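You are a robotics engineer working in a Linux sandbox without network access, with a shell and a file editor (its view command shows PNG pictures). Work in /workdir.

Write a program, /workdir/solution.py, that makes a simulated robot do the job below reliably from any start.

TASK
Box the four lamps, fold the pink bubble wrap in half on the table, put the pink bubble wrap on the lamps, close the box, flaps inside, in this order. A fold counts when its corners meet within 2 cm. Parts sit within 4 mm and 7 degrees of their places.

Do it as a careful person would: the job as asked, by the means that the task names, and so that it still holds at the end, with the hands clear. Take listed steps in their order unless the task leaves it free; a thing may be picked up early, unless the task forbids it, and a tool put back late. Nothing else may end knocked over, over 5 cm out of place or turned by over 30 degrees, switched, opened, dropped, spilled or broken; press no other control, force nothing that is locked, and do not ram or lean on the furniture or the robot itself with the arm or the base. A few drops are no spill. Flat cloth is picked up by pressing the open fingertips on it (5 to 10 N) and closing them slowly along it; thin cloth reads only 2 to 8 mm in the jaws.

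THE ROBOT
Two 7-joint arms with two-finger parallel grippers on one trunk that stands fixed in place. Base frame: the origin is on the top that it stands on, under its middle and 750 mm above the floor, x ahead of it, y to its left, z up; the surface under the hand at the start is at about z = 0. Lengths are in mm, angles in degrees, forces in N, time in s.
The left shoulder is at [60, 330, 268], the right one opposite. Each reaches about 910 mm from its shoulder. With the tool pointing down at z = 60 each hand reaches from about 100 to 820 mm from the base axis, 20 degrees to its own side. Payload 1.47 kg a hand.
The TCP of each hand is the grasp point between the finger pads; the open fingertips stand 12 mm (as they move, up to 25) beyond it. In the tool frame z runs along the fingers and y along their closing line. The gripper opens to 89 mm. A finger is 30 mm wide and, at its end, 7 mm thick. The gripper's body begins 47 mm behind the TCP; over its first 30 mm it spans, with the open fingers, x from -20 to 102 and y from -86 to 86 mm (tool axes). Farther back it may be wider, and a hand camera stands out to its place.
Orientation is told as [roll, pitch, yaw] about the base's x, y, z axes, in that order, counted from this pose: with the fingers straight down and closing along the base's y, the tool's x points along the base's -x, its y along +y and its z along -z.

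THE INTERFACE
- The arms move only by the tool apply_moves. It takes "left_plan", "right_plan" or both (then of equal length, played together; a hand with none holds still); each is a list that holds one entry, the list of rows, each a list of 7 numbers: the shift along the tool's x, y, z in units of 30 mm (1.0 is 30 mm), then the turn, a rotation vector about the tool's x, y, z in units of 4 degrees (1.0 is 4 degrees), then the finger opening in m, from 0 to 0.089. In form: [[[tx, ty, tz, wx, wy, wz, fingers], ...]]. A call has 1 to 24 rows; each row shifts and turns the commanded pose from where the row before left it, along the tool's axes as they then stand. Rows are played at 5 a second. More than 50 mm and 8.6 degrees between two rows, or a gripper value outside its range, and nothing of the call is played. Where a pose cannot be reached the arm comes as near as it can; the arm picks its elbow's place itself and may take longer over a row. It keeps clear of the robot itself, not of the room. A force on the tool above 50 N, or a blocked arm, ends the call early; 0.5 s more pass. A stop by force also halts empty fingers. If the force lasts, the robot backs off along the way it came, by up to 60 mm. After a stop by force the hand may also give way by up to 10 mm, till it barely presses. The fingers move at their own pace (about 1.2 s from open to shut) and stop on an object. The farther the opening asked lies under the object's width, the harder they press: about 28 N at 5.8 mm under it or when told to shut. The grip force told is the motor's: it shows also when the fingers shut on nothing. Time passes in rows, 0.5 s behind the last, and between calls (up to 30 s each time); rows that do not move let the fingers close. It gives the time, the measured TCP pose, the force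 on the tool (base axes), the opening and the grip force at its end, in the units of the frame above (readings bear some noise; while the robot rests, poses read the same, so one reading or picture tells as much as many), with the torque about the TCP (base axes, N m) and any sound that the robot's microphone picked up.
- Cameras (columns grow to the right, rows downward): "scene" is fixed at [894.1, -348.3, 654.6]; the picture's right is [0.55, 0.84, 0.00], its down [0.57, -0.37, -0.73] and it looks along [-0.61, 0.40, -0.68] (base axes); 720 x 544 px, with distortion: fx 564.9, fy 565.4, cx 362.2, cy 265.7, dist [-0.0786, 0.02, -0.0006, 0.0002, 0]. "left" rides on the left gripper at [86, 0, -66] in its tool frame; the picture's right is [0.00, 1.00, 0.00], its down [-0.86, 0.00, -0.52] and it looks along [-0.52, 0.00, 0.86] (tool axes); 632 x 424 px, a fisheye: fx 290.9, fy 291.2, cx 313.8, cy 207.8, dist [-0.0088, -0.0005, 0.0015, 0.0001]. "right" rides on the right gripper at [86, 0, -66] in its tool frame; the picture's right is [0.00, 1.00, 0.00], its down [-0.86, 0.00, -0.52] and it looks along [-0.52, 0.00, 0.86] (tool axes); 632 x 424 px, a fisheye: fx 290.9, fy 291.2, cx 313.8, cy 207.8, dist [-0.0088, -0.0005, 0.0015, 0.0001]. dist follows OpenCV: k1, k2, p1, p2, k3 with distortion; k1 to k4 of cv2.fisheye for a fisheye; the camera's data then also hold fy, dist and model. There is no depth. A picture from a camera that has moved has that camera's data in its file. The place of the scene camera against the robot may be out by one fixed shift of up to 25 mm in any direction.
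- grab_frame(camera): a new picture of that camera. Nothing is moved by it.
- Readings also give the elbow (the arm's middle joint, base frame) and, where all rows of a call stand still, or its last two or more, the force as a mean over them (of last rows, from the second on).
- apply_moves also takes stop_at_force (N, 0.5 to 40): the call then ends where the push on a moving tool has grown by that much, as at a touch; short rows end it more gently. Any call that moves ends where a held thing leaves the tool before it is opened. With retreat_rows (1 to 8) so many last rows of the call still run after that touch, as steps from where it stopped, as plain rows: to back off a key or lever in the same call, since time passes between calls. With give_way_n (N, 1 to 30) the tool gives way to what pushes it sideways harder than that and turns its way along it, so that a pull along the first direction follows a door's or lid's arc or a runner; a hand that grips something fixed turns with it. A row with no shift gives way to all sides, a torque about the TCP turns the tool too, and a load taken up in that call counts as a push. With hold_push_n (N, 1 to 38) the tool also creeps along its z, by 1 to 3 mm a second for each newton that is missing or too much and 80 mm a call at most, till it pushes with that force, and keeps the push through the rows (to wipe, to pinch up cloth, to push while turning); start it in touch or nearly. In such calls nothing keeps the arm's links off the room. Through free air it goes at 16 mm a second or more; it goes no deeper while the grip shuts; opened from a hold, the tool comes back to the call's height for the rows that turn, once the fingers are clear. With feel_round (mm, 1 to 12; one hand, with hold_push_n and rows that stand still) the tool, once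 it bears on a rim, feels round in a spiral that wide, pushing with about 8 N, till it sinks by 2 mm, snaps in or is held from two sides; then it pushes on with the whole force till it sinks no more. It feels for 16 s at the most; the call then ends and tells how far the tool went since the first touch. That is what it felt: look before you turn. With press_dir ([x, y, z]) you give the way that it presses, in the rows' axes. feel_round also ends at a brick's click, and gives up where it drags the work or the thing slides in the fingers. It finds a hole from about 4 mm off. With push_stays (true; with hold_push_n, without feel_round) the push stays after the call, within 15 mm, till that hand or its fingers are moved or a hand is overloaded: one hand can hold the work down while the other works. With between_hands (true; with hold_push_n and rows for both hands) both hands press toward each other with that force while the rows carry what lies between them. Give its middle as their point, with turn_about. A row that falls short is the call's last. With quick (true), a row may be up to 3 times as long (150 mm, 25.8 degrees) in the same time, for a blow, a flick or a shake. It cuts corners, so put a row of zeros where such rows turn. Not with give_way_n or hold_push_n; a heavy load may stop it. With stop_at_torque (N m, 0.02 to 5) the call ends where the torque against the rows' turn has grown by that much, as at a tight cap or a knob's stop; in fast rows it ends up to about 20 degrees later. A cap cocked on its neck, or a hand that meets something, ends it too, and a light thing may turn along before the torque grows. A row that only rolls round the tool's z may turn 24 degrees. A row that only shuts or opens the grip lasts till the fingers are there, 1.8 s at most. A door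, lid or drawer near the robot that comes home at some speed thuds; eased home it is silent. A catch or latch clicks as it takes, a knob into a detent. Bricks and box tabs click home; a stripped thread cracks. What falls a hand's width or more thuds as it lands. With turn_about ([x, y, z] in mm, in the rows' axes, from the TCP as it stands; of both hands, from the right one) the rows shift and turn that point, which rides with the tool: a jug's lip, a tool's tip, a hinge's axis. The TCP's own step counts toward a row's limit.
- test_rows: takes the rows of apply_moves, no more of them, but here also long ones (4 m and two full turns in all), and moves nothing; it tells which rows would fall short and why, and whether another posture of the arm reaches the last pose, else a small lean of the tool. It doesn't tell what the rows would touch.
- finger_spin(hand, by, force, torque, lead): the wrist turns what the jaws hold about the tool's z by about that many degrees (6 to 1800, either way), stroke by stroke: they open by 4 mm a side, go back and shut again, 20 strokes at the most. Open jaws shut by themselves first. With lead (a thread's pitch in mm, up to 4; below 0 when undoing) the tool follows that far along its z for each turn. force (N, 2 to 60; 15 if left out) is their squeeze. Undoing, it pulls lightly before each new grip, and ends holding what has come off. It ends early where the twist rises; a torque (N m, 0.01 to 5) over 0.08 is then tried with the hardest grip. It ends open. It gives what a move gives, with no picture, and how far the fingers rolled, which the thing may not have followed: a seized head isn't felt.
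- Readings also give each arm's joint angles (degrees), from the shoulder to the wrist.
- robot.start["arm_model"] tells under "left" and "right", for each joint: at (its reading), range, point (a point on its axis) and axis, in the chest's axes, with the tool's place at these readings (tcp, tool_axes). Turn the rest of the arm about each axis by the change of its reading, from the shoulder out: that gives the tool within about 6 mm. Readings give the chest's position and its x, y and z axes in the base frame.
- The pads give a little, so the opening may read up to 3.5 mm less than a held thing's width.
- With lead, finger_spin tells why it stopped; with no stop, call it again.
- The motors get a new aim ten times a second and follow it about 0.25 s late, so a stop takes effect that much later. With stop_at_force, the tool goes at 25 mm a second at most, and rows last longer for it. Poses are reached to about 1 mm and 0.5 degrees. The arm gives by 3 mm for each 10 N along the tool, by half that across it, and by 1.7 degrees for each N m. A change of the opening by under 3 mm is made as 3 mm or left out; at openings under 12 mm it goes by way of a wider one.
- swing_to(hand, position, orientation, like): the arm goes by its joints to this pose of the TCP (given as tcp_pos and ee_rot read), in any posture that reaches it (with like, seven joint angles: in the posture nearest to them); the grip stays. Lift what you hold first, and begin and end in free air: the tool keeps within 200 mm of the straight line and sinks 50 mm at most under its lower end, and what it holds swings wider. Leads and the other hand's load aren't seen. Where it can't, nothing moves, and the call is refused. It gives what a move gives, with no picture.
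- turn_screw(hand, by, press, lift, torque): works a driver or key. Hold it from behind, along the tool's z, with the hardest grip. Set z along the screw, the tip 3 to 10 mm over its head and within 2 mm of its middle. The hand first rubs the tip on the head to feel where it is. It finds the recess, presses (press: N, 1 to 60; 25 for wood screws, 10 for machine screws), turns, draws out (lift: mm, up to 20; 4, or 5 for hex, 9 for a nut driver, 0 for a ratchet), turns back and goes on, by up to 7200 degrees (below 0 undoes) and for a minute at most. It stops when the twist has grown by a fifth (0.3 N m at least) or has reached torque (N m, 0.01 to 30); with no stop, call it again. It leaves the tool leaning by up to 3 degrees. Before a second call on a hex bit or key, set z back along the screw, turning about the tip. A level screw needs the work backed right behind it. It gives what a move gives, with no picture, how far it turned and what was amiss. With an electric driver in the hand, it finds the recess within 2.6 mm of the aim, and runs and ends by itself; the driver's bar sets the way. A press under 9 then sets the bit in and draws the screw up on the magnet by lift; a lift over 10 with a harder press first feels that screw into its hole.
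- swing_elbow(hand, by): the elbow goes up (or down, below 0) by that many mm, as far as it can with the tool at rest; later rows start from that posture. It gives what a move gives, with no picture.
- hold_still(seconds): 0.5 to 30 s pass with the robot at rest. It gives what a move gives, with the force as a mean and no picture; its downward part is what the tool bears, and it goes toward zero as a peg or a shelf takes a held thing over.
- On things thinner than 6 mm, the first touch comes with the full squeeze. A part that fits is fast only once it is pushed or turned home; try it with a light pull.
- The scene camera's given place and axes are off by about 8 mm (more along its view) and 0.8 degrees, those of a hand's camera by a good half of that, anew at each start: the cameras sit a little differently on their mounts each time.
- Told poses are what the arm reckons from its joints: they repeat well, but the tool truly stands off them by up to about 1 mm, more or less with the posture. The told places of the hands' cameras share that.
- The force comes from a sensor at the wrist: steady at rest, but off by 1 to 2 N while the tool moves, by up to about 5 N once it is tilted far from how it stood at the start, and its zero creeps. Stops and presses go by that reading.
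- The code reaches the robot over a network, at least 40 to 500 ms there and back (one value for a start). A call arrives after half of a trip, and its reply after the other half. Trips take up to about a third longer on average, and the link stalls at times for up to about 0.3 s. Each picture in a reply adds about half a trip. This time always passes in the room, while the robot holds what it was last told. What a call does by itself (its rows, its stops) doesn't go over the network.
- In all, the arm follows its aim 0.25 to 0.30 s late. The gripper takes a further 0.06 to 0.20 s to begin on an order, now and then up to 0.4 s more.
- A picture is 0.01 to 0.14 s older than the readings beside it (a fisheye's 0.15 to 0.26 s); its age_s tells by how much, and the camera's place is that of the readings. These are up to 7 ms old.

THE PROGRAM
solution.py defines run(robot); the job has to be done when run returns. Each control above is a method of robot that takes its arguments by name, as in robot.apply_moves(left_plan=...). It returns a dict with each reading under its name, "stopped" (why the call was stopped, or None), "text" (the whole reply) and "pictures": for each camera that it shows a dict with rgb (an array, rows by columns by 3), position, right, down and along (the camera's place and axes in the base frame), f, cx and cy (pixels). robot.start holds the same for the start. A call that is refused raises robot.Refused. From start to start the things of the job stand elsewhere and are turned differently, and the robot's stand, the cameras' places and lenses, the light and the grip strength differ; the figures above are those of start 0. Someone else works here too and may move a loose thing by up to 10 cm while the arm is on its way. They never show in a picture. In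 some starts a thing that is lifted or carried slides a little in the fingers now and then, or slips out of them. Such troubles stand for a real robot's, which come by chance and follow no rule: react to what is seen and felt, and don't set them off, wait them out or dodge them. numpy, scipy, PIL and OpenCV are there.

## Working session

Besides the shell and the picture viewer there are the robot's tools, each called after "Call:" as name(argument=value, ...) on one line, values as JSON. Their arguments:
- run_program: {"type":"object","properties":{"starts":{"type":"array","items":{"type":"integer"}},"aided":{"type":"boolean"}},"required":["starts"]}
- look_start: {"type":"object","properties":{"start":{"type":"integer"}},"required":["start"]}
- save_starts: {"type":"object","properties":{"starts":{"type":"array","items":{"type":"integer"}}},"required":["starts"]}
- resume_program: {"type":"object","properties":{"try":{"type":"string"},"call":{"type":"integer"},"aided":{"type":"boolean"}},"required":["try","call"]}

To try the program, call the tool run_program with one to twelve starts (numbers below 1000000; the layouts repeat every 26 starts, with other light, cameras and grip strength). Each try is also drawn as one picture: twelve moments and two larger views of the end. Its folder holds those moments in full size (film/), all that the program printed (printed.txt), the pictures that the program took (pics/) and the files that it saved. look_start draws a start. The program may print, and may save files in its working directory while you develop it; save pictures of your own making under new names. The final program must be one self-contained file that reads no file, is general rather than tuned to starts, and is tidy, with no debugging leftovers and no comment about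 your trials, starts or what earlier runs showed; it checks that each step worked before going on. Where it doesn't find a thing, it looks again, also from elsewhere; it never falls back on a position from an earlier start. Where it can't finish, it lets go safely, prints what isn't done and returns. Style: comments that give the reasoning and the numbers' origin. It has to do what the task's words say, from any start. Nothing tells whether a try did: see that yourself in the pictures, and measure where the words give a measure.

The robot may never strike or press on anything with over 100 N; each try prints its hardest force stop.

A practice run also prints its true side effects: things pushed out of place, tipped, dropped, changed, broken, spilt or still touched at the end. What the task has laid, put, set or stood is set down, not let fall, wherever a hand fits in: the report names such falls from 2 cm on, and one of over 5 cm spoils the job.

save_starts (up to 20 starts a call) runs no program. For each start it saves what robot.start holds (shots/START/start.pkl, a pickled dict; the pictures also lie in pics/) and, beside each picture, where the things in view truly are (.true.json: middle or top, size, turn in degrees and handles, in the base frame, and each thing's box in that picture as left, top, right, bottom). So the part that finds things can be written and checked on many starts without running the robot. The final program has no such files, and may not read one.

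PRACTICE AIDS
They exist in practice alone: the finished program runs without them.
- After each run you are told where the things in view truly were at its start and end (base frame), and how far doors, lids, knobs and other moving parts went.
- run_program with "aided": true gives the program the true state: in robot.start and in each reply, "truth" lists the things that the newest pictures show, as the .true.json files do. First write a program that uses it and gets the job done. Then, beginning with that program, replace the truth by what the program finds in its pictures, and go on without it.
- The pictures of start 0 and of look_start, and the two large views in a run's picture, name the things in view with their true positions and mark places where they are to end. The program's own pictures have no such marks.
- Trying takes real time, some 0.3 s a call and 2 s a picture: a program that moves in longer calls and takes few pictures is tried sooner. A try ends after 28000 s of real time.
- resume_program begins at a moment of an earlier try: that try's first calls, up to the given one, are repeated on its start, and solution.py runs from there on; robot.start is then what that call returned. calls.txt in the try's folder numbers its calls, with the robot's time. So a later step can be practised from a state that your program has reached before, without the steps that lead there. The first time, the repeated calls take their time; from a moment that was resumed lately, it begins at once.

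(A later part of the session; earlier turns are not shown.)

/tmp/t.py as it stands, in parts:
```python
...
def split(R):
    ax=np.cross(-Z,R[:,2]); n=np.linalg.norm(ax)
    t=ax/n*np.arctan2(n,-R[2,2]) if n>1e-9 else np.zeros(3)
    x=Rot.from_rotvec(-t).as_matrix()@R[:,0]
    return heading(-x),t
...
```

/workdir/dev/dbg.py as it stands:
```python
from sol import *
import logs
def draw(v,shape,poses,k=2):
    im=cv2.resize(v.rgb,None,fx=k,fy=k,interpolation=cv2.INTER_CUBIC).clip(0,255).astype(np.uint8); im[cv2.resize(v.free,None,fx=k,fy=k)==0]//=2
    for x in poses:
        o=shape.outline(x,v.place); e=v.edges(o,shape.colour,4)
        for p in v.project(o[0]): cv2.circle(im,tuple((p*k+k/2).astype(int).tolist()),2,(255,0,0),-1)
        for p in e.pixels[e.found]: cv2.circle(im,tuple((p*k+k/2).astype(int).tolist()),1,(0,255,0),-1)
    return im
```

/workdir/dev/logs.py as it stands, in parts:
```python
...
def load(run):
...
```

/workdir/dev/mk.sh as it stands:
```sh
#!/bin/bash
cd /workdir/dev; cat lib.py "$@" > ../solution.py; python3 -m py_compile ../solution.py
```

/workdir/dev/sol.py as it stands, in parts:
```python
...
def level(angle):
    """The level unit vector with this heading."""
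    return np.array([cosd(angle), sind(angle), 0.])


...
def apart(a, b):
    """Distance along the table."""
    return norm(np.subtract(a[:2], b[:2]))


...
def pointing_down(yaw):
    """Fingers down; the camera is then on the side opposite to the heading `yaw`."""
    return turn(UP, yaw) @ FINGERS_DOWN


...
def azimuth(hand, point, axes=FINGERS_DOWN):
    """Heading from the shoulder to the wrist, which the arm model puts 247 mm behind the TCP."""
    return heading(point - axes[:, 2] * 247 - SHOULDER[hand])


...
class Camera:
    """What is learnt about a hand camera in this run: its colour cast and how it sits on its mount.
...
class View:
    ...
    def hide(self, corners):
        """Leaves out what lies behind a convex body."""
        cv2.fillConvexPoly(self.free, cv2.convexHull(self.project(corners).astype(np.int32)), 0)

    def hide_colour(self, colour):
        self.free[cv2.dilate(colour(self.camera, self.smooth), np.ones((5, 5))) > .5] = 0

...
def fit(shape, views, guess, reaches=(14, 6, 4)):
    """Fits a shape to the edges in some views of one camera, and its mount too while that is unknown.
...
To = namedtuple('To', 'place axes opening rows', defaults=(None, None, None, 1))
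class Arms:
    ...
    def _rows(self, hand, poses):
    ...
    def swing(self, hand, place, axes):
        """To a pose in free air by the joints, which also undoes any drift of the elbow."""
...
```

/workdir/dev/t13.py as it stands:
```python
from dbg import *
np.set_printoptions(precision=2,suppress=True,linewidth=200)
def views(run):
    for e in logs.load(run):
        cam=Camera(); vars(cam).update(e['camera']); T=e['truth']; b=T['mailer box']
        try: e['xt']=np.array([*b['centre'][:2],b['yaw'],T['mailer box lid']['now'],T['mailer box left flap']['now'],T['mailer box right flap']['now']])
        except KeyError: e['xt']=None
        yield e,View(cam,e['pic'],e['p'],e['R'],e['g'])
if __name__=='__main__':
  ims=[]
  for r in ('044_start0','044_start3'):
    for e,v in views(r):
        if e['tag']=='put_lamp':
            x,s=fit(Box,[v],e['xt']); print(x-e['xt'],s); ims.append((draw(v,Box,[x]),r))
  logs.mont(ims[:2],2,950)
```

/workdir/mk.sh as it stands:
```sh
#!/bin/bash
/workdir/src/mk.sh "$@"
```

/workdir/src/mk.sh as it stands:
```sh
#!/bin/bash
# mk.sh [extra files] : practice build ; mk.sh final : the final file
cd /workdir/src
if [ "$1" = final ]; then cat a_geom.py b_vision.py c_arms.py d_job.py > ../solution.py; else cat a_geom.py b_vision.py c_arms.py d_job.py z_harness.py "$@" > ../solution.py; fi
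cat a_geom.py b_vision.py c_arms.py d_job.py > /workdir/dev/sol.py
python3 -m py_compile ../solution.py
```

View /workdir/dev/a.png

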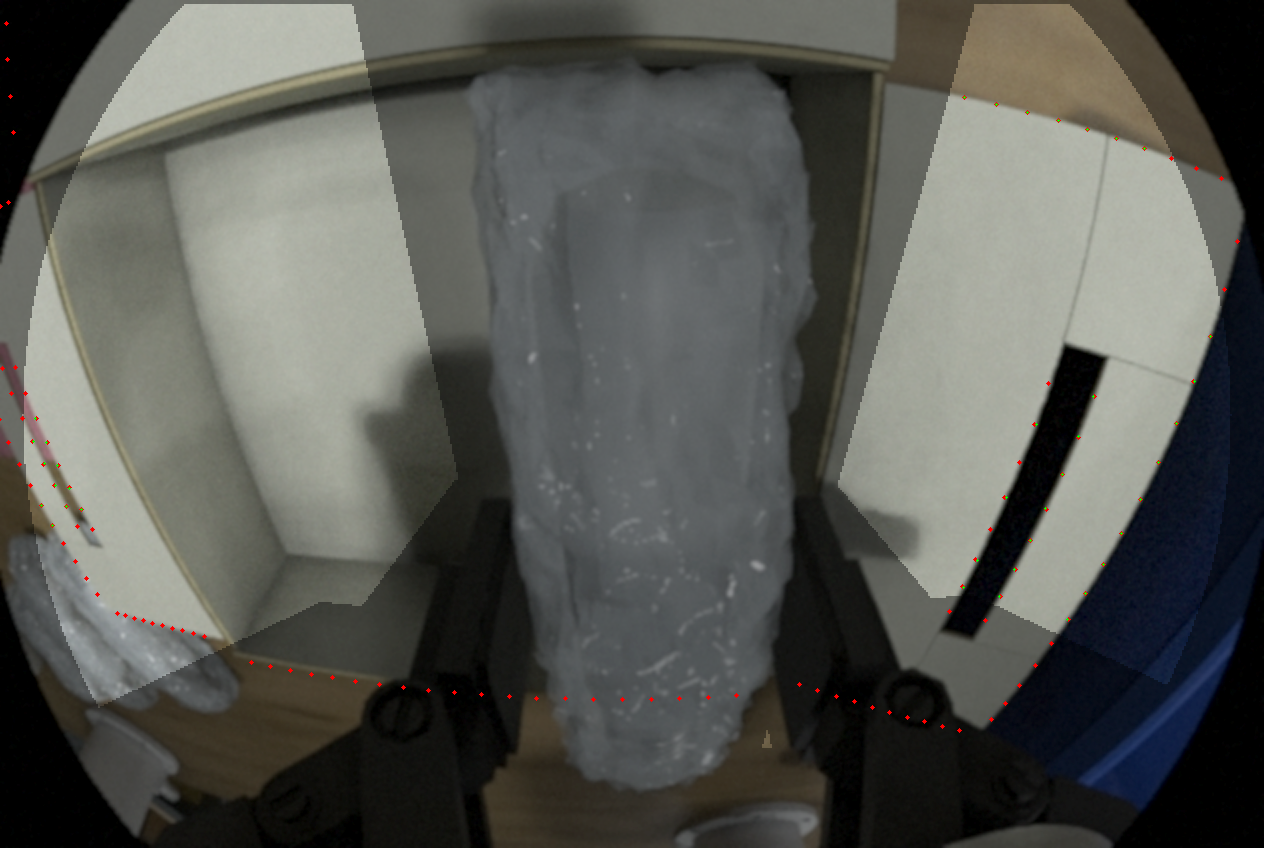

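```bash
cd /workdir; ls -d runs/*_start14 runs/*_start40 runs/*_start*[0-9] | python3 -c "
import sys
for l in sorted(set(sys.stdin.read().split())):
    s=int(l.split('start')[1])
    if s%26 in (14,15): print(l, s%26)
"; for r in runs/04[5-9]_start14 runs/05*_start14; do echo $r; grep -E "pick_lamp|see_lamps|survey" $r/notes.txt | cut -c1-200; done; grep -l "refused" runs/*/notes.txt; echo; cut -c1-250 runs/053_start899/notes.txt | sed -n '/fold_wrap/,$p' | head -60
```

```text
runs/047_start14 14
runs/047_start15 15
runs/053_start872 14
runs/053_start899 15
runs/047_start14
  survey 1-4 t10 lane -214 bin [ 399.6 -530.1   -5.9] boxerr [ 4.4 -0.2  0.2] le180 li181 ri152 tu68
runs/05*_start14
runs/044_start3/notes.txt
runs/048_start0/notes.txt
runs/048_start1/notes.txt
runs/048_start2/notes.txt
runs/048_start20/notes.txt
runs/048_start24/notes.txt
runs/048_start4/notes.txt
runs/048_start5/notes.txt
runs/048_start7/notes.txt
runs/048_start8/notes.txt
runs/048_start9/notes.txt
runs/053_start872/notes.txt
runs/053_start899/notes.txt

fold_wrap 175-198 t294  wrap top43 dx+0 dy+4 rot+15 gaps 6 14 boxerr [ 0.2 -1.1  0.1] le180 li184 ri152 tu68
  see_box 198-203 t299 [ 497.4 -255.9  -89.9  184.2  180.3  151.9] boxerr [ 0.4 -0.9  0.1] le180 li184 ri152 tu68 170(72,0,24) 134(-18,-3,24) 171(29,-2,24) 158(-72,-1,24)
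  drag_box 203-214 t318 [ 497.  -255.6  -90.   184.   180.4  151.7] boxerr [  18.  -126.6  -90. ] le180 li184 ri152 tu68 170(72,0,24) 134(-19,-2,24) 171(29,-1,24) 158(-72,0,24)
  see_box 214-223 t328 [ 479.5 -129.3   -0.3  184.5  180.5  152.7] boxerr [ 0.5 -0.3 -0.3] le180 li184 ri152 tu68 170(72,0,24) 134(-19,-2,24) 171(29,-1,24) 158(-72,0,24)
  wrap_is_inside 223-223 t328 False wrap top43 dx+0 dy+4 rot+15 gaps 6 14 boxerr [ 0.5 -0.3 -0.3] le180 li184 ri152 tu68
  see_fold 223-227 t333 [539.4 295.5   0.2 173.8 131.9] w69.6 wrap top43 dx+0 dy+4 rot+15 gaps 6 14
  take_by_fold 227-235 t349 [539.4 295.5   0.2 173.8 131.9] w7.2 wrap top276 dx-1 dy-26 rot-4 gaps 27 41
FAKE lay_in_box
    holds_wrap 239-239 t356 True wrap top261 dx+0 dy-31 rot+0 gaps 34 43 in box c(-30,-8) yaw3 (-112,-18,135) (-112,-50,147) (52,-40,147) (44,-8,118) boxerr [-32.9  35.1  -0.3] le180 li184 ri152 tu68
  lay_in_box 235-243 t367  wrap top98 dx+18 dy-8 rot+33 gaps 34 19 in box c(-16,16) yaw0 (-98,-45,62) (-80,-70,48) (79,-34,48) (63,-44,45) boxerr [-27.9   4.1   2.7] le181 li184 ri153 tu68
  see_box 243-247 t373 [474.7 -98.5  -3.3 184.4 180.7 152.5] boxerr [ 0.7 -0.5 -0.3] le181 li184 ri153 tu68 170(72,0,24) 134(-18,-1,24) 171(29,-1,24) 158(-72,0,24)
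  wrap_is_inside 247-247 t373 True wrap top98 dx+18 dy-8 rot+33 gaps 34 19 in box c(-16,16) yaw0 (-98,-45,62) (-80,-70,48) (79,-34,48) (63,-44,45) boxerr [ 0.7 -0.5 -0.3] le181 li184 ri153 tu68
cover_lamps 198-247 t373  wrap top98 dx+18 dy-8 rot+33 gaps 34 19 in box c(-16,16) yaw0 (-98,-45,62) (-80,-70,48) (79,-34,48) (63,-44,45) boxerr [ 0.7 -0.5 -0.3] le181 li184 ri153 tu68
    see_box 247-250 t377 [474.7 -96.5  -3.3 184.6 180.7 152.5] boxerr [ 0.7  1.5 -0.3] le181 li184 ri153 tu68 170(72,0,24) 134(-18,-1,24) 171(29,-1,24) 158(-72,0,24)
    flap_is_in 250-250 t377 False wrap top98 dx+18 dy-8 rot+33 gaps 34 19 in box c(-16,16) yaw0 (-98,-45,62) (-80,-70,48) (79,-34,48) (63,-44,45) boxerr [ 0.7  1.5 -0.3] le181 li184 ri153 tu68
    fold_flap 250-258 t399  wrap top87 dx+18 dy+6 rot+45 gaps 28 33 in box c(4,21) yaw-10 (-88,-31,47) (-69,-51,46) (94,-34,52) (74,-59,46) boxerr [ 0.7 -0.5  0.7] le36 li185 ri153 tu68
    see_box 258-262 t403 [474.4 -95.   -4.2 185.1 180.7 152.5] boxerr [ 0.4  1.  -0.2] le36 li185 ri153 tu68 170(71,0,24) 134(-18,-2,24) 171(28,-2,24) 158(-72,0,24)
    flap_is_in 262-262 t403 False wrap top87 dx+18 dy+6 rot+45 gaps 28 33 in box c(4,21) yaw-10 (-88,-31,47) (-69,-51,46) (94,-34,52) (74,-59,46) boxerr [ 0.4  1.  -0.2] le36 li185 ri153 tu68
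    fold_flap 262-270 t424  wrap top73 dx+8 dy+6 rot+31 gaps 15 23 in box c(-1,20) yaw-5 (-88,-41,45) (-78,-52,47) (85,-35,50) (76,-55,45) boxerr [ 0.4  0.  -0.2] le37 li185 ri35 tu68
    see_box 270-274 t429 [474.7 -94.2  -3.9 185.5 180.7 152.5] boxerr [0.7 0.8 0.1] le37 li185 ri35 tu68 170(72,0,24) 134(-18,-3,24) 171(29,-1,24) 158(-72,-1,24)
    flap_is_in 274-274 t429 True wrap top73 dx+8 dy+6 rot+31 gaps 15 23 in box c(-1,20) yaw-5 (-88,-41,45) (-78,-52,47) (85,-35,50) (76,-55,45) boxerr [0.7 0.8 0.1] le37 li185 ri35 tu68
    flap_is_in 274-274 t429 True wrap top73 dx+8 dy+6 rot+31 gaps 15 23 in box c(-1,20) yaw-5 (-88,-41,45) (-78,-52,47) (85,-35,50) (76,-55,45) boxerr [0.7 0.8 0.1] le37 li185 ri35 tu68
  fold_flaps 247-274 t429  wrap top73 dx+8 dy+6 rot+31 gaps 15 23 in box c(-1,20) yaw-5 (-88,-41,45) (-78,-52,47) (85,-35,50) (76,-55,45) boxerr [0.7 0.8 0.1] le37 li185 ri35 tu68
  lower_lid 274-282 t448  wrap top59 dx+9 dy+3 rot+32 gaps 18 22 in box c(-1,21) yaw-6 (-89,-38,45) (-79,-52,48) (84,-37,50) (75,-55,45) boxerr [0.7 1.8 0.1] le3 li35 ri3 tu68
  tuck_in 282-293 t527  wrap top58 dx+10 dy+4 rot+33 gaps 18 23 in box c(-2,21) yaw-6 (-89,-37,46) (-79,-51,49) (84,-36,50) (74,-55,46) boxerr [-0.3 -5.2  0.1] le2 li19 ri2 tu23
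  see_lowered_lid 293-299 t536 True wrap top58 dx+10 dy+4 rot+33 gaps 18 23 in box c(-2,21) yaw-6 (-89,-37,46) (-79,-51,49) (84,-36,50) (74,-55,46) boxerr [ 0.2  0.6 -0.2] le2 li19 ri2 tu23
  close_box 247 SETBACK the lid does not stay shut
let_go 299-301 t540  wrap top58 dx+10 dy+4 rot+33 gaps 18 23 in box c(-2,21) yaw-6 (-89,-37,46) (-79,-51,49) (84,-36,50) (74,-55,46) boxerr [ 0.2  0.6 -0.2] le2 li19 ri2 tu23
  see_lowered_lid 301-304 t542 True wrap top58 dx+10 dy+4 rot+33 gaps 18 23 in box c(-2,21) yaw-6 (-89,-37,46) (-79,-51,49) (84,-36,50) (74,-55,46) boxerr [ 0.4  0.3 -0.2] le2 li19 ri2 tu23
    tuck_in 304 SETBACK swing_to was refused: it found no way there; nothing moved
  close_box 301 SETBACK swing_to was refused: it found no way there; nothing moved
let_go 305-307 t544  wrap top58 dx+10 dy+4 rot+33 gaps 18 23 in box c(-2,21) yaw-6 (-89,-37,46) (-79,-51,49) (84,-36,50) (74,-55,46) boxerr [ 0.4  0.3 -0.2] le2 li19 ri2 tu23
  see_lowered_lid 307-310 t546 True wrap top58 dx+10 dy+4 rot+33 gaps 18 23 in box c(-2,21) yaw-6 (-89,-37,46) (-79,-51,49) (84,-36,50) (74,-55,46) boxerr [ 0.4  0.4 -0.2] le2 li19 ri2 tu23
    tuck_in 310 SETBACK swing_to was refused: it found no way there; nothing moved
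  close_box 307 SETBACK swing_to was refused: it found no way there; nothing moved
let_go 311-313 t547  wrap top58 dx+10 dy+4 rot+33 gaps 18 23 in box c(-2,21) yaw-6 (-89,-37,46) (-79,-51,49) (84,-36,50) (74,-55,46) boxerr [ 0.4  0.4 -0.2] le2 li19 ri2 tu23
  see_lowered_lid 313-316 t549 True wrap top58 dx+10 dy+4 rot+33 gaps 18 23 in box c(-2,21) yaw-6 (-89,-37,46) (-79,-51,49) (84,-36,50) (74,-55,46) boxerr [ 0.4  0.4 -0.2] le2 li19 ri2 tu23
    tuck_in 316 SETBACK swing_to was refused: it found no way there; nothing moved
  close_box 313 SETBACK swing_to was refused: it found no way there; nothing moved
let_go 317-319 t551  wrap top58 dx+10 dy+4 rot+33 gaps 18 23 in box c(-2,21) yaw-6 (-89,-37,46) (-79,-51,49) (84,-36,50) (74,-55,46) boxerr [ 0.4  0.4 -0.2] le2 li19 ri2 tu23ls: cannot access 'runs/*_start40': No such file or directory
grep: runs/05*_start14/notes.txt: No such file or directory
```

```bash
cd /workdir; grep -h "pick_lamp" runs/04[5-9]_*/notes.txt runs/05*/notes.txt | grep -v SETBACK | python3 -c "
import sys,re,numpy as np
P=set()
for l in sys.stdin:
    m=re.search(r'(left|right) \[(.*?)\]',l)
    if m:
        p=np.array(m[2].split(),float); P.add((m[1],int(round(p[0],-1)),int(round(p[1],-1)),int(round(p[2]%180,-1))))
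for p in sorted(P,key=lambda p:np.hypot(p[1]-60,p[2]-330))[:25]: print(p, round(np.hypot(p[1]-60,p[2]-330)), round(np.hypot(p[1]-60,p[2]+330)))
print([p for p in P if p[0]=='left'])
"; python3 - <<'E'
import pickle
S=pickle.load(open('/workdir/runs/053_start872/states.pkl','rb')); m=S['model']
for h in ('left','right'):
    print(h,{k:v for k,v in m['arm_model'][h].items()})
E
```

```text
('right', 240, 280, 180) 187 636
('right', 240, 280, 170) 187 636
('right', 240, 260, 180) 193 617
('left', 280, 360, 10) 222 724
('right', 270, 250, 170) 225 617
('left', 290, 360, 10) 232 727
('right', 240, 180, 170) 234 541
('right', 290, 260, 0) 240 633
('left', 300, 360, 180) 242 731
('right', 300, 260, 170) 250 637
('right', 280, 200, 180) 256 574
('right', 310, 260, 0) 260 641
('right', 320, 310, 0) 261 691
('right', 320, 310, 10) 261 691
('right', 290, 200, 180) 264 578
('right', 320, 280, 0) 265 663
('right', 300, 210, 180) 268 591
('right', 260, 150, 0) 269 520
('right', 270, 160, 180) 270 533
('right', 320, 250, 180) 272 636
('right', 210, 100, 180) 275 455
('right', 290, 180, 0) 275 559
('right', 310, 210, 0) 277 595
('right', 300, 190, 180) 278 573
('right', 330, 260, 180) 279 649
[('left', 340, 360, 0), ('left', 300, 360, 180), ('left', 340, 360, 180), ('left', 280, 360, 10), ('left', 290, 360, 10)]
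left {'at': [80.19, -42.78, -49.49, 131.74, -31.62, 80.74, -134.8], 'range': [[-175.0, 175.0], [-116.0, 118.0], [-175.0, 175.0], [-3.0, 181.0], [-175.0, 175.0], [-95.0, 178.0], [-175.0, 175.0]], 'point': [[60.0, 330.0, 0.0], [60.0, 330.0, 0.0], [26.1, 526.1, 215.1], [69.7, 508.2, 238.2], [344.5, 289.8, 248.8], [344.5, 289.8, 248.8], [398.3, 236.0, 152.0]], 'axis': [[0.0, 0.0, -1.0], [0.9854, 0.1704, 0.0], [0.1157, -0.6693, -0.734], [0.545, 0.6605, -0.5164], [-0.6967, 0.6994, 0.1594], [0.7087, 0.7056, 0.0014], [-0.002, 0.0001, 1.0]], 'slides': [False, False, False, False, False, False, False], 'tcp': [398.6, 235.9, 2.2], 'tool_axes': [[-1.0, -0.0013, -0.002], [-0.0013, 1.0, -0.0001], [0.002, -0.0001, -1.0]]}
right {'at': [47.7, -17.24, -10.34, 119.89, -3.07, 77.11, -141.43], 'range': [[-175.0, 175.0], [-116.0, 118.0], [-175.0, 175.0], [-3.0, 181.0], [-175.0, 175.0], [-95.0, 178.0], [-175.0, 175.0]], 'point': [[60.0, -330.0, 0.0], [60.0, -330.0, 0.0], [1.6, -394.2, 279.9], [41.7, -364.1, 295.2], [319.1, -148.7, 294.1], [319.1, -148.7, 294.1], [378.5, -101.4, 197.1]], 'axis': [[0.0, 0.0, 1.0], [-0.7396, 0.673, 0.0], [-0.1994, -0.2192, 0.9551], [-0.6122, 0.7889, 0.0532], [0.7627, 0.607, -0.2233], [-0.6225, 0.7826, 0.001], [-0.0008, 0.0006, -1.0]], 'slides': [False, False, False, False, False, False, False], 'tcp': [378.4, -101.3, 47.3], 'tool_axes': [[-1.0, 0.0013, 0.0008], [0.0013, 1.0, 0.0006], [-0.0008, 0.0006, -1.0]]}
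```

```bash
cd /workdir/dev; cat > t41.py <<'E'
from t13 import *
import glob,os,sys
from multiprocessing import Pool
def one(r):
    rng=np.random.default_rng(1); out=[]
    try: V=list(views(r))
    except Exception as ex: return []
    for e,v in V:
        if e['xt'] is None: continue
        if e['tag']=='put_lamp':
            seat=35
            held = np.stack(np.meshgrid((-95, 95), (-28, 28), (seat - 42, seat)), -1).reshape(-1, 3)
            v.hide(e['p'] + held @ e['R'].T)
        elif e['tag']=='lay_in_box': v.hide_colour(Camera.pink)
        else: continue
        x,s=fit(Box,[v],e['xt']); row=[r,e['tag'],e['cam'],s,apart(x,e['xt'])]
        fs=[]
        for k in range(3):
            g=e['xt'].copy(); g[:2]+=level(rng.uniform(0,360))[:2]*rng.uniform(12,80)
            x,s=fit(Box,[v],g); fs.append((s,apart(x,g),apart(x,e['xt'])))
        out.append(row+[fs])
    return out
if __name__=='__main__':
    R=[os.path.basename(d) for d in sorted(glob.glob('../runs/05[1-3]_*')+glob.glob('../runs/04[69]_*'))]
    O=sum(Pool(8).map(one,R),[])
    import pickle; pickle.dump(O,open('t41.pkl','wb'))
    for tag in ('put_lamp','lay_in_box'):
        S=np.array([o[3:5] for o in O if o[1]==tag]); print(tag,len(S),'support pct',np.percentile(S[:,0],[0,2,5,10,25,50,100]),'err',np.percentile(S[:,1],[50,90,98,100]))
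        F=np.array([f for o in O if o[1]==tag for f in o[5]]); wrong=F[F[:,2]>8]
        print(' fakes',len(F),'wrong',len(wrong),'support of wrong',np.percentile(wrong[:,0],[50,90,95,99,100]),'wrong&near', np.sort(wrong[wrong[:,1]<6][:,0])[-8:])
E
nproc; time python3 t41.py; cd ..; for d in runs/04[4-9]_* runs/05*; do if grep -q "^Done" $d/printed.txt 2>/dev/null; then echo $(( ${d##*start} % 26 )); fi; done | sort -n | uniq -c | awk '{printf "%s:%s ",$2,$1}'; cat runs/046_start5/trace.txt | grep -i pink | head -3
```

```text
2
put_lamp 131 support pct [0.33 0.41 0.41 0.53 0.95 1.   1.  ] err [1.23 2.12 2.46 5.18]
 fakes 393 wrong 331 support of wrong [0.07 0.3  0.35 0.4  0.57] wrong&near [0.15 0.16 0.19 0.21 0.24 0.25 0.27 0.4 ]
lay_in_box 30 support pct [0.32 0.37 0.43 0.46 0.61 0.66 0.86] err [2.59 3.84 4.62 5.04]
 fakes 90 wrong 85 support of wrong [0.15 0.31 0.33 0.37 0.38] wrong&near [0.   0.   0.   0.03 0.03 0.04 0.14 0.2 ]
0:2 1:2 2:2 3:3 4:2 5:2 7:2 8:1 9:1 10:1 11:1 12:1 13:2 16:1 17:1 19:2 20:1 21:2 22:1 23:2 24:1 25:2 
real	0m29.784s
user	0m52.256s
sys	0m6.120s
cat: runs/046_start5/trace.txt: No such file or directory
```

```bash
cd /workdir; cat src/res.py src/r_state.py; cat > x/p1.py <<'E'
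def body(job):
    arms = job.arms; R = arms.robot
    def probe(tag, place, yaw):
        poses = arms.poses('right', [To(np.array(place, float), pointing_down(yaw))], step=150, turn_step=40)
        r = R.test_rows(right_plan=[arms._rows('right', poses)])
        print(tag, place, yaw, r['text'][:330])
    def sw(hand, place, yaw):
        try: arms.swing(hand, np.array(place, float), pointing_down(yaw)); print('ok', hand, place, yaw, arms.reading[hand+'_joint angles'], arms.reading[hand+'_elbow']); return True
        except Setback as e: print('NO', hand, place, yaw, str(e)[:80]); return False
    print(arms.reading['left_elbow'], arms.reading['left_joint angles'])
    probe('a', (220, 254, 210), 181)
    for x in (260, 240, 230, 220, 200):
        if not sw('right', (x, 254, 210), 181): break
    probe('b', (220, 254, 210), 181)
    probe('c', (220, 254, 135), 181)
    probe('d', (220, 254, 36), 181)
    probe('e', (200, 270, 36), 181)
    sw('right', (300, 100, 210), 181)
    for spot in ((60, 650, 320), (-100, 600, 320), (330, 700, 320)):
        sw('left', spot, azimuth('left', np.array(spot, float)) + 180)
        for p in ((220, 254), (200, 254), (200, 280), (180, 280)):
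            if not sw('right', (*p, 210), 181): break
        sw('right', (300, 100, 210), 181)
E
cd src; python3 res.py ../x/p1.py 053_start872:65
```

```text
#!/usr/bin/env python3
# res.py body.py RUN:CALL ... : builds a practice solution that resumes with the saved state and runs body(job)
import sys,pickle,base64,subprocess,re,zlib
S=[]
for a in sys.argv[2:]:
    r,c=a.split(':'); st=pickle.load(open(f'/workdir/runs/{r}/states.pkl','rb')); k=max(n for n in st if n!='model' and n<=int(c)); d=dict(st[k])
    d['model']=st.get('model') or {k:pickle.load(open('/workdir/shots/%s/start.pkl'%r.split('start')[1],'rb'))[k] for k in ('arm_model','chest position')}
    d['clock']=[float(l.split()[1]) for l in open(f'/workdir/runs/{r}/calls.txt') if l.split()[0]==c][0]; d['name']=a; d['n']=int(c); print(a,k,d['at'],d['clock']); S.append(d)
open('/workdir/src/r_state.py','w').write(open(sys.argv[1]).read()+'''
import base64, zlib
SAVED = pickle.loads(zlib.decompress(base64.b64decode(%r)))
def run(robot):
    global NOTES, NAME
    NOTES = open('notes.txt', 'w'); tap = Tap(robot); first = tap.hold_still(seconds=.5)
    d = min(SAVED, key=lambda d: abs(first['clock']-.9-d['clock'])); NAME = d['name']; print(NAME); tap.n += d['n']; STATES['model'] = d['model']
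    tap.start = {**first, **d['model']}; job = Job(tap)
    job.bin, job.box, job.wrap, job.lane = d['bin'], d['box'], d['wrap'], d['lane']; job.closing = d.get('closing', False); job.arms.opening.update(d['opening'])
    for h, c in d['cams'].items(): vars(job.arms.cameras[h]).update(c)
    try: body(job)
    except Setback as e: print('SETBACK', e)
'''%base64.b64encode(zlib.compress(pickle.dumps(S))).decode())
subprocess.run(['/workdir/src/mk.sh','r_state.py'])
def body(job):
    arms, box = job.arms, Box(job.box)
    arms.park('right')
    axes = leaning(box.yaw + 180, box.v, 30)
    def at(u, v, z): return To(box.at(u, v, z) - axes[:, 2] * tip(0), axes, 0)
    arms.swing('left', at(40, 30, 200).place, axes)
    print('start', wst())
    for u, v, z, k in ((45, 30, 66, 8), (45, 30, 66, 8), (0, 30, 62, 8), (45, 0, 56, 8)):
        arms.go('left', at(u, v, 110)._replace(rows=5))
        arms.go('left', at(u, v, z), step=8); arms.wait(.5); print(' down', wst())
        arms.go('left', at(u, v - k, z), step=3); arms.wait(.5); print(' drawn', wst())
        arms.go('left', at(u, v - k, 110), step=8); arms.look('left'); print(u, v, z, k, wst())
    arms.park('left')
    job.close_box(); print('END', wst())

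import base64, zlib
SAVED = pickle.loads(zlib.decompress(base64.b64decode('eJzNVnlQE1cYDxAgoDLQamsPFZ1OjYxSFNoqI+yrsX2OcVIPQBxLwyZs2GiySTabAlU0dgSJs6NFnlcvHUXHY1Ta2o4FdGPV0Y5ndSpox6PoeIxSbT1GrY59u28XQYH6Z78/Mm+/33d/+3vZoH6pFK9TpACVI6MYSQtITCjhaa/V6bc6Ob+ziEFilM3JIfElLuD2lqVa7R6eSXUHXIKT5nm6DIk9rTxj93B+gQ/YBVSDxGjFEomxXBExqUFmXQUyRdjQAjQZGc0R5qgKxBrE6CKhzMvILpGOkShURdAoMWI0slgs4x9jUX7MOgHZQqa+D2w76pc9KgXLzlZuA0IwnF+nWwXL+4QRhnGVnlLExrLxci62p5YpBj/0DpnSrhp0lCtqDthg35L0MDknfOGHTeeKufmSb/3DwebUYpCTEDPx0dcO4GTXj5vyih0oMfXyKDoJGk2CGj/Z1H/u0r1BMG+mEYxpDIDqH3tMGmE/IW1M2Vn3Rj0DQGrOkerLhWowF80xiI0WY/x22kXzuG82qWPnbJ9n+zYZbpbfupHx/owwqsRWYqzd5fE7uWIUEmM9XoaTj/Lu9C7GISB2CDvUZFBWGpwEiEc07yxmO0Agj0ABUW+n3X7Zn82Qg0S7PQFO6GaMRxvXC39Nuy+tOwyWT79ymxo1/1iP44HrkrX/alS7qEr65uir+vutzdI/v15LOnDylKR0Ho/7ddp4WmCKUBUeqsdT1EmKyAoyj4zu5xEyGQrfHZtd6Dm5i4zVS7uYLsLhihMNTWu9Z44vkZIrrk1i8+qUigLsSLllqus+k3tdenC5XwRYczD+sbvfDarUfs7dLPQE39UmDjqUeZrSr3hkbFmyh9pWkrDGMecIJUdlP6hiYeeFWHDVyQ3m7KDrhFI1O7lrO92fUaMLK2MUu0BAXkkR41JWHEfzbuuTR7JxjbcFyAjBmFvpssDw203xWd61TTCcNhBu7f3pHxBYReOdnxd/BMN918pYLQSTG1WN3a9oGPym0FwxI4eSo4WZ88rbAoF6YBRtgU7VFgTbaTu3NWi2jtX/aTs1rNmC7mxxlV6PkxO0KoFFyyGQHFCnCvMccDhTg0uPOGSBwNfeO/2Sqi1pIJMF/NBDWA4TOOBcieULCLjRihZ7mxS754LLGlXtjAnqwUEEN6mnS51+rUet5CcH6Wa7KqkLG/LLsk7NhdRVYKndsDu3Y4/U8QPbR+Un2qB0mJrdWs36odS6fU36VwkSgZulb6dPzd4MqdYpb768e+c6KNX7zjq3jNmrwNL1AX9fXLSQh9SpL7NiD5g/htSx1Z8PO9/rNeJ9umJBzZnld7H3gIVxkWcjIJX5Tsu1103DiHcKeYBS+saUtNwRNKS0yhl8EbrwH4zSZYgII0YJdi96ajoT1RVlqdMR4wSPx2WlS5m2CWnzgJR14LCS4Yv3tWUmVWpaqs1OrYfAWpWa9sl8mYB2f8o3Bq9UlotZY7yzB7NM5lh8FgyPLyAHUKBuMjw8B5Nua28IpgxSjWmfwkSGFf7f/GLLn2ZWuHtmdQGbgQrPUg/Al6TQgcD5fvWqKgupJPH90g4u+Ylow6zGQN+054dnTVeD27SXyLFMZRZb2SWpqPakkm7cmfb9sdkVkNpU6hrExv3WsT2pRuHKC1BqGtzw1vW8k5gAJ/bQL4IPCdyiseaKwj0LZqF/XtPvt6vIC3d5R/3+xINDIHUxZWXarl6tmJvVLF+XvI94X2xYsb/ls/ewt7V5y+ZVeVDKrxEaZ8x5QLxtTf6+DyeO6+Q6YNjF7djEVpNpFKqbaJtGNpkaw9Y8w5/cCSusMXcRlNQkJKOmbeNPh2F0VxD+C0uws4xfSPbi7xbB6eEUegefmT7w7iYbxIzD3zj2mQiv+Z6CiXqOduMv0YS0jFFWv0DzQnrmiIyRSIzgkPlegE79Fx7Y9BM=')))
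def run(robot):
    global NOTES, NAME
    NOTES = open('notes.txt', 'w'); tap = Tap(robot); first = tap.hold_still(seconds=.5)
    d = min(SAVED, key=lambda d: abs(first['clock']-.9-d['clock'])); NAME = d['name']; print(NAME); tap.n += d['n']; STATES['model'] = d['model']
    tap.start = {**first, **d['model']}; job = Job(tap)
    job.bin, job.box, job.wrap, job.lane = d['bin'], d['box'], d['wrap'], d['lane']; job.closing = d.get('closing', False); job.arms.opening.update(d['opening'])
    for h, c in d['cams'].items(): vars(job.arms.cameras[h]).update(c)
    try: body(job)
    except Setback as e: print('SETBACK', e)
053_start872:65 65 pick_lamp 98.9
```

Call:
resume_program(try="053_start872", call=65, aided=true)

```text
start 872: the program ran to its end; ended at 119 s after 19 calls; force stops 0; side effects: none; picture: runs/054_start872/film.png
truly, at the start (base frame, mm): mailer box middle [317.0, -157.0, 30.0], turned -15.0 degrees; long wrapped lamp middle [218.0, 254.0, 21.0], turned -88.0 degrees; short wrapped lamp middle [310.0, 180.0, 21.0], turned -88.0 degrees; long wrapped lamp middle [331.0, 112.0, 21.0], turned -95.0 degrees; long wrapped lamp middle [286.0, 28.0, 21.0], turned -86.0 degrees; pink bubble wrap middle [540.0, 115.0, 2.0], its own corners [[458.0, 270.0, 2.0], [458.0, -40.0, 3.0], [622.0, -40.0, 2.0], [623.0, 270.0, 2.0]], 100% lying open; table top [350.0, 50.0, 0.0], turned -90.0 degrees; lamps top [317.0, -157.0, 45.0], turned -15.0 degrees; mailer box tuck flap middle [385.0, 107.0, 74.0], turned to 68.0 degrees (shut 90.0, open 0.0); mailer box right flap middle [446.0, -189.0, 76.0], turned to 152.1 degrees (shut 0.0, open 180.0); mailer box lid middle [362.0, 17.0, 60.0], turned to 180.9 degrees (shut 0.0, open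 180.0); white weighing tray middle [295.0, 358.0, 13.0], turned -90.0 degrees; mailer box left flap middle [185.0, -121.0, 58.0], turned to 180.1 degrees (shut 0.0, open 180.0); green pass sticker middle [350.0, 458.0, 1.0], turned -70.0 degrees; marker pen middle [460.0, 470.0, 9.0], turned -70.0 degrees; green pass sticker middle [300.0, 455.0, 1.0], turned -80.0 degrees
truly, at the end (base frame, mm): mailer box middle [500.0, -199.0, 30.0], turned -90.0 degrees; long wrapped lamp middle [218.0, 254.0, 21.0], turned -88.0 degrees; short wrapped lamp middle [310.0, 180.0, 21.0], turned -88.0 degrees; long wrapped lamp middle [331.0, 112.0, 21.0], turned -95.0 degrees; long wrapped lamp middle [286.0, 28.0, 21.0], turned -86.0 degrees; pink bubble wrap middle [556.0, 117.0, 2.0], its own corners [[446.0, 254.0, 2.0], [505.0, -51.0, 3.0], [667.0, -19.0, 2.0], [607.0, 285.0, 2.0]], 100% lying open; table top [350.0, 50.0, 0.0], turned -90.0 degrees; lamps top [500.0, -199.0, 45.0], turned -90.0 degrees; mailer box left flap middle [502.0, -62.0, 58.0], turned to 180.2 degrees (shut 0.0, open 180.0); parcel scale middle [345.0, 665.0, 9.0], turned -90.0 degrees; white weighing tray middle [295.0, 358.0, 13.0], turned -90.0 degrees; parcel scale tare button middle [238.0, 591.0, 19.0], slid to -0.0 (shut 0.0, open 2.0); printer power switch middle [613.0, 756.0, 68.0], slid to 0.0 (shut 0.0, open 18.0); print key middle [613.0, 638.0, 65.0], slid to -0.0 (shut 0.0, open 3.0); green pass sticker middle [350.0, 458.0, 1.0], turned -70.0 degrees; green pass sticker middle [300.0, 455.0, 1.0], turned -80.0 degrees
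truly, parts that move: mailer box tuck flap turns from 90 (shut) to 0 (open) degrees: 68 at the start, 68 to 68 on the way, 68 at the end; mailer box right flap turns from 0 (shut) to 180 (open) degrees: 152.1 at the start, 152.1 to 152.2 on the way, 152.2 at the end; mailer box lid turns from 0 (shut) to 180 (open) degrees: 180.9 at the start, 180.9 to 181.3 on the way, 181.3 at the end; mailer box left flap turns from 0 (shut) to 180 (open) degrees: 180.1 at the start, 180.1 to 180.2 on the way, 180.2 at the end; parcel scale tare button slides from 0 (shut) to 2 (open) mm: -0 at the start, -0 to -0 on the way, -0 at the end; printer power switch slides from 0 (shut) to 18 (open) mm: 0 at the start, 0 to 0 on the way, 0 at the end; print key slides from 0 (shut) to 3 (open) mm: -0 at the start, -0 to -0 on the way, -0 at the end
53.0, -30.9, -0.6, 130.4, -0.5, 80.3, 0.3]
a (220, 254, 210) 181 right hand would fall short: row 3 (row 3: the arm would meet the other arm; short by 26.0 mm and 7.0 degrees; no clear posture reaches the last pose from here; it does with the tool turned by [0.0, 15.0, 0.0] degrees about the base axes)
ok right (260, 254, 210) 181 [70.9, 30.1, 0.2, 78.9, -0.4, 71.1, 70.1] [122.8, -147.9, 495.2]
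ok right (240, 254, 210) 181 [72.3, 28.5, 0.7, 81.3, -0.6, 70.1, 71.9] [115.9, -153.1, 500.1]
NO right (230, 254, 210) 181 swing_to was refused: it found no way there; nothing moved
b (220, 254, 210) 181 right hand would fall short: row 1 (row 1: the arm would meet the other arm; short by 11.0 mm and 0.0 degrees; no clear posture reaches the last pose from here; it does with the tool turned by [0.0, 15.0, 0.0] degrees about the base axes)
c (220, 254, 135) 181 right hand would fall short: row 1 (row 1: the arm would meet the other arm; short by 58.0 mm and 0.0 degrees; no clear posture reaches the last pose from here; it does with the tool turned by [15.0, 0.0, 0.0] degrees about the base axes)
d (220, 254, 36) 181 right hand would fall short: row 1, 2 (row 1: the arm would meet the other arm; short by 52.0 mm and 0.0 degrees; another posture of the arm reaches the last pose)
e (200, 270, 36) 181 right hand would fall short: row 1, 2 (row 1: the arm would meet the other arm; short by 70.0 mm and 0.0 degrees; no clear posture reaches the last pose from here; it does with the tool turned by [15.0, 0.0, 0.0] degrees about the base axes)
ok right (300, 100, 210) 181 [63.0, 5.4, -2.1, 113.5, 0.0, 61.1, 59.7] [98.0, -260.0, 555.2]
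ok left (60, 650, 320) 270.0 [-87.1, -31.3, -2.1, 130.6, -1.1, 80.6, 1.3] [53.2, 223.1, 546.1]
NO right (220, 254, 210) 181 swing_to was refused: it found no way there; nothing moved
ok right (300, 100, 210) 181 [63.0, 5.4, -2.1, 113.5, 0.0, 61.1, 59.7] [98.0, -260.0, 555.2]
ok left (-100, 600, 320) 300.65066795705286 [-117.0, -32.6, -2.6, 131.5, -1.4, 81.0, 1.6] [108.9, 228.1, 543.1]
NO right (220, 254, 210) 181 swing_to was refused: it found no way there; nothing moved
ok right (300, 100, 210) 181 [63.0, 5.4, -2.1, 113.5, 0.0, 61.1, 59.7] [98.0, -260.0, 555.2]
ok left (330, 700, 320) 233.88065915052024 [-56.5, -4.4, 2.3, 106.7, 0.1, 77.5, -0.2] [78.0, 353.9, 564.0]
NO right (220, 254, 210) 181 swing_to was refused: it found no way there; nothing moved
ok right (300, 100, 210) 181 [63.0, 5.4, -2.1, 113.5, 0.0, 61.1, 59.7] [98.0, -260.0, 555.2]
```

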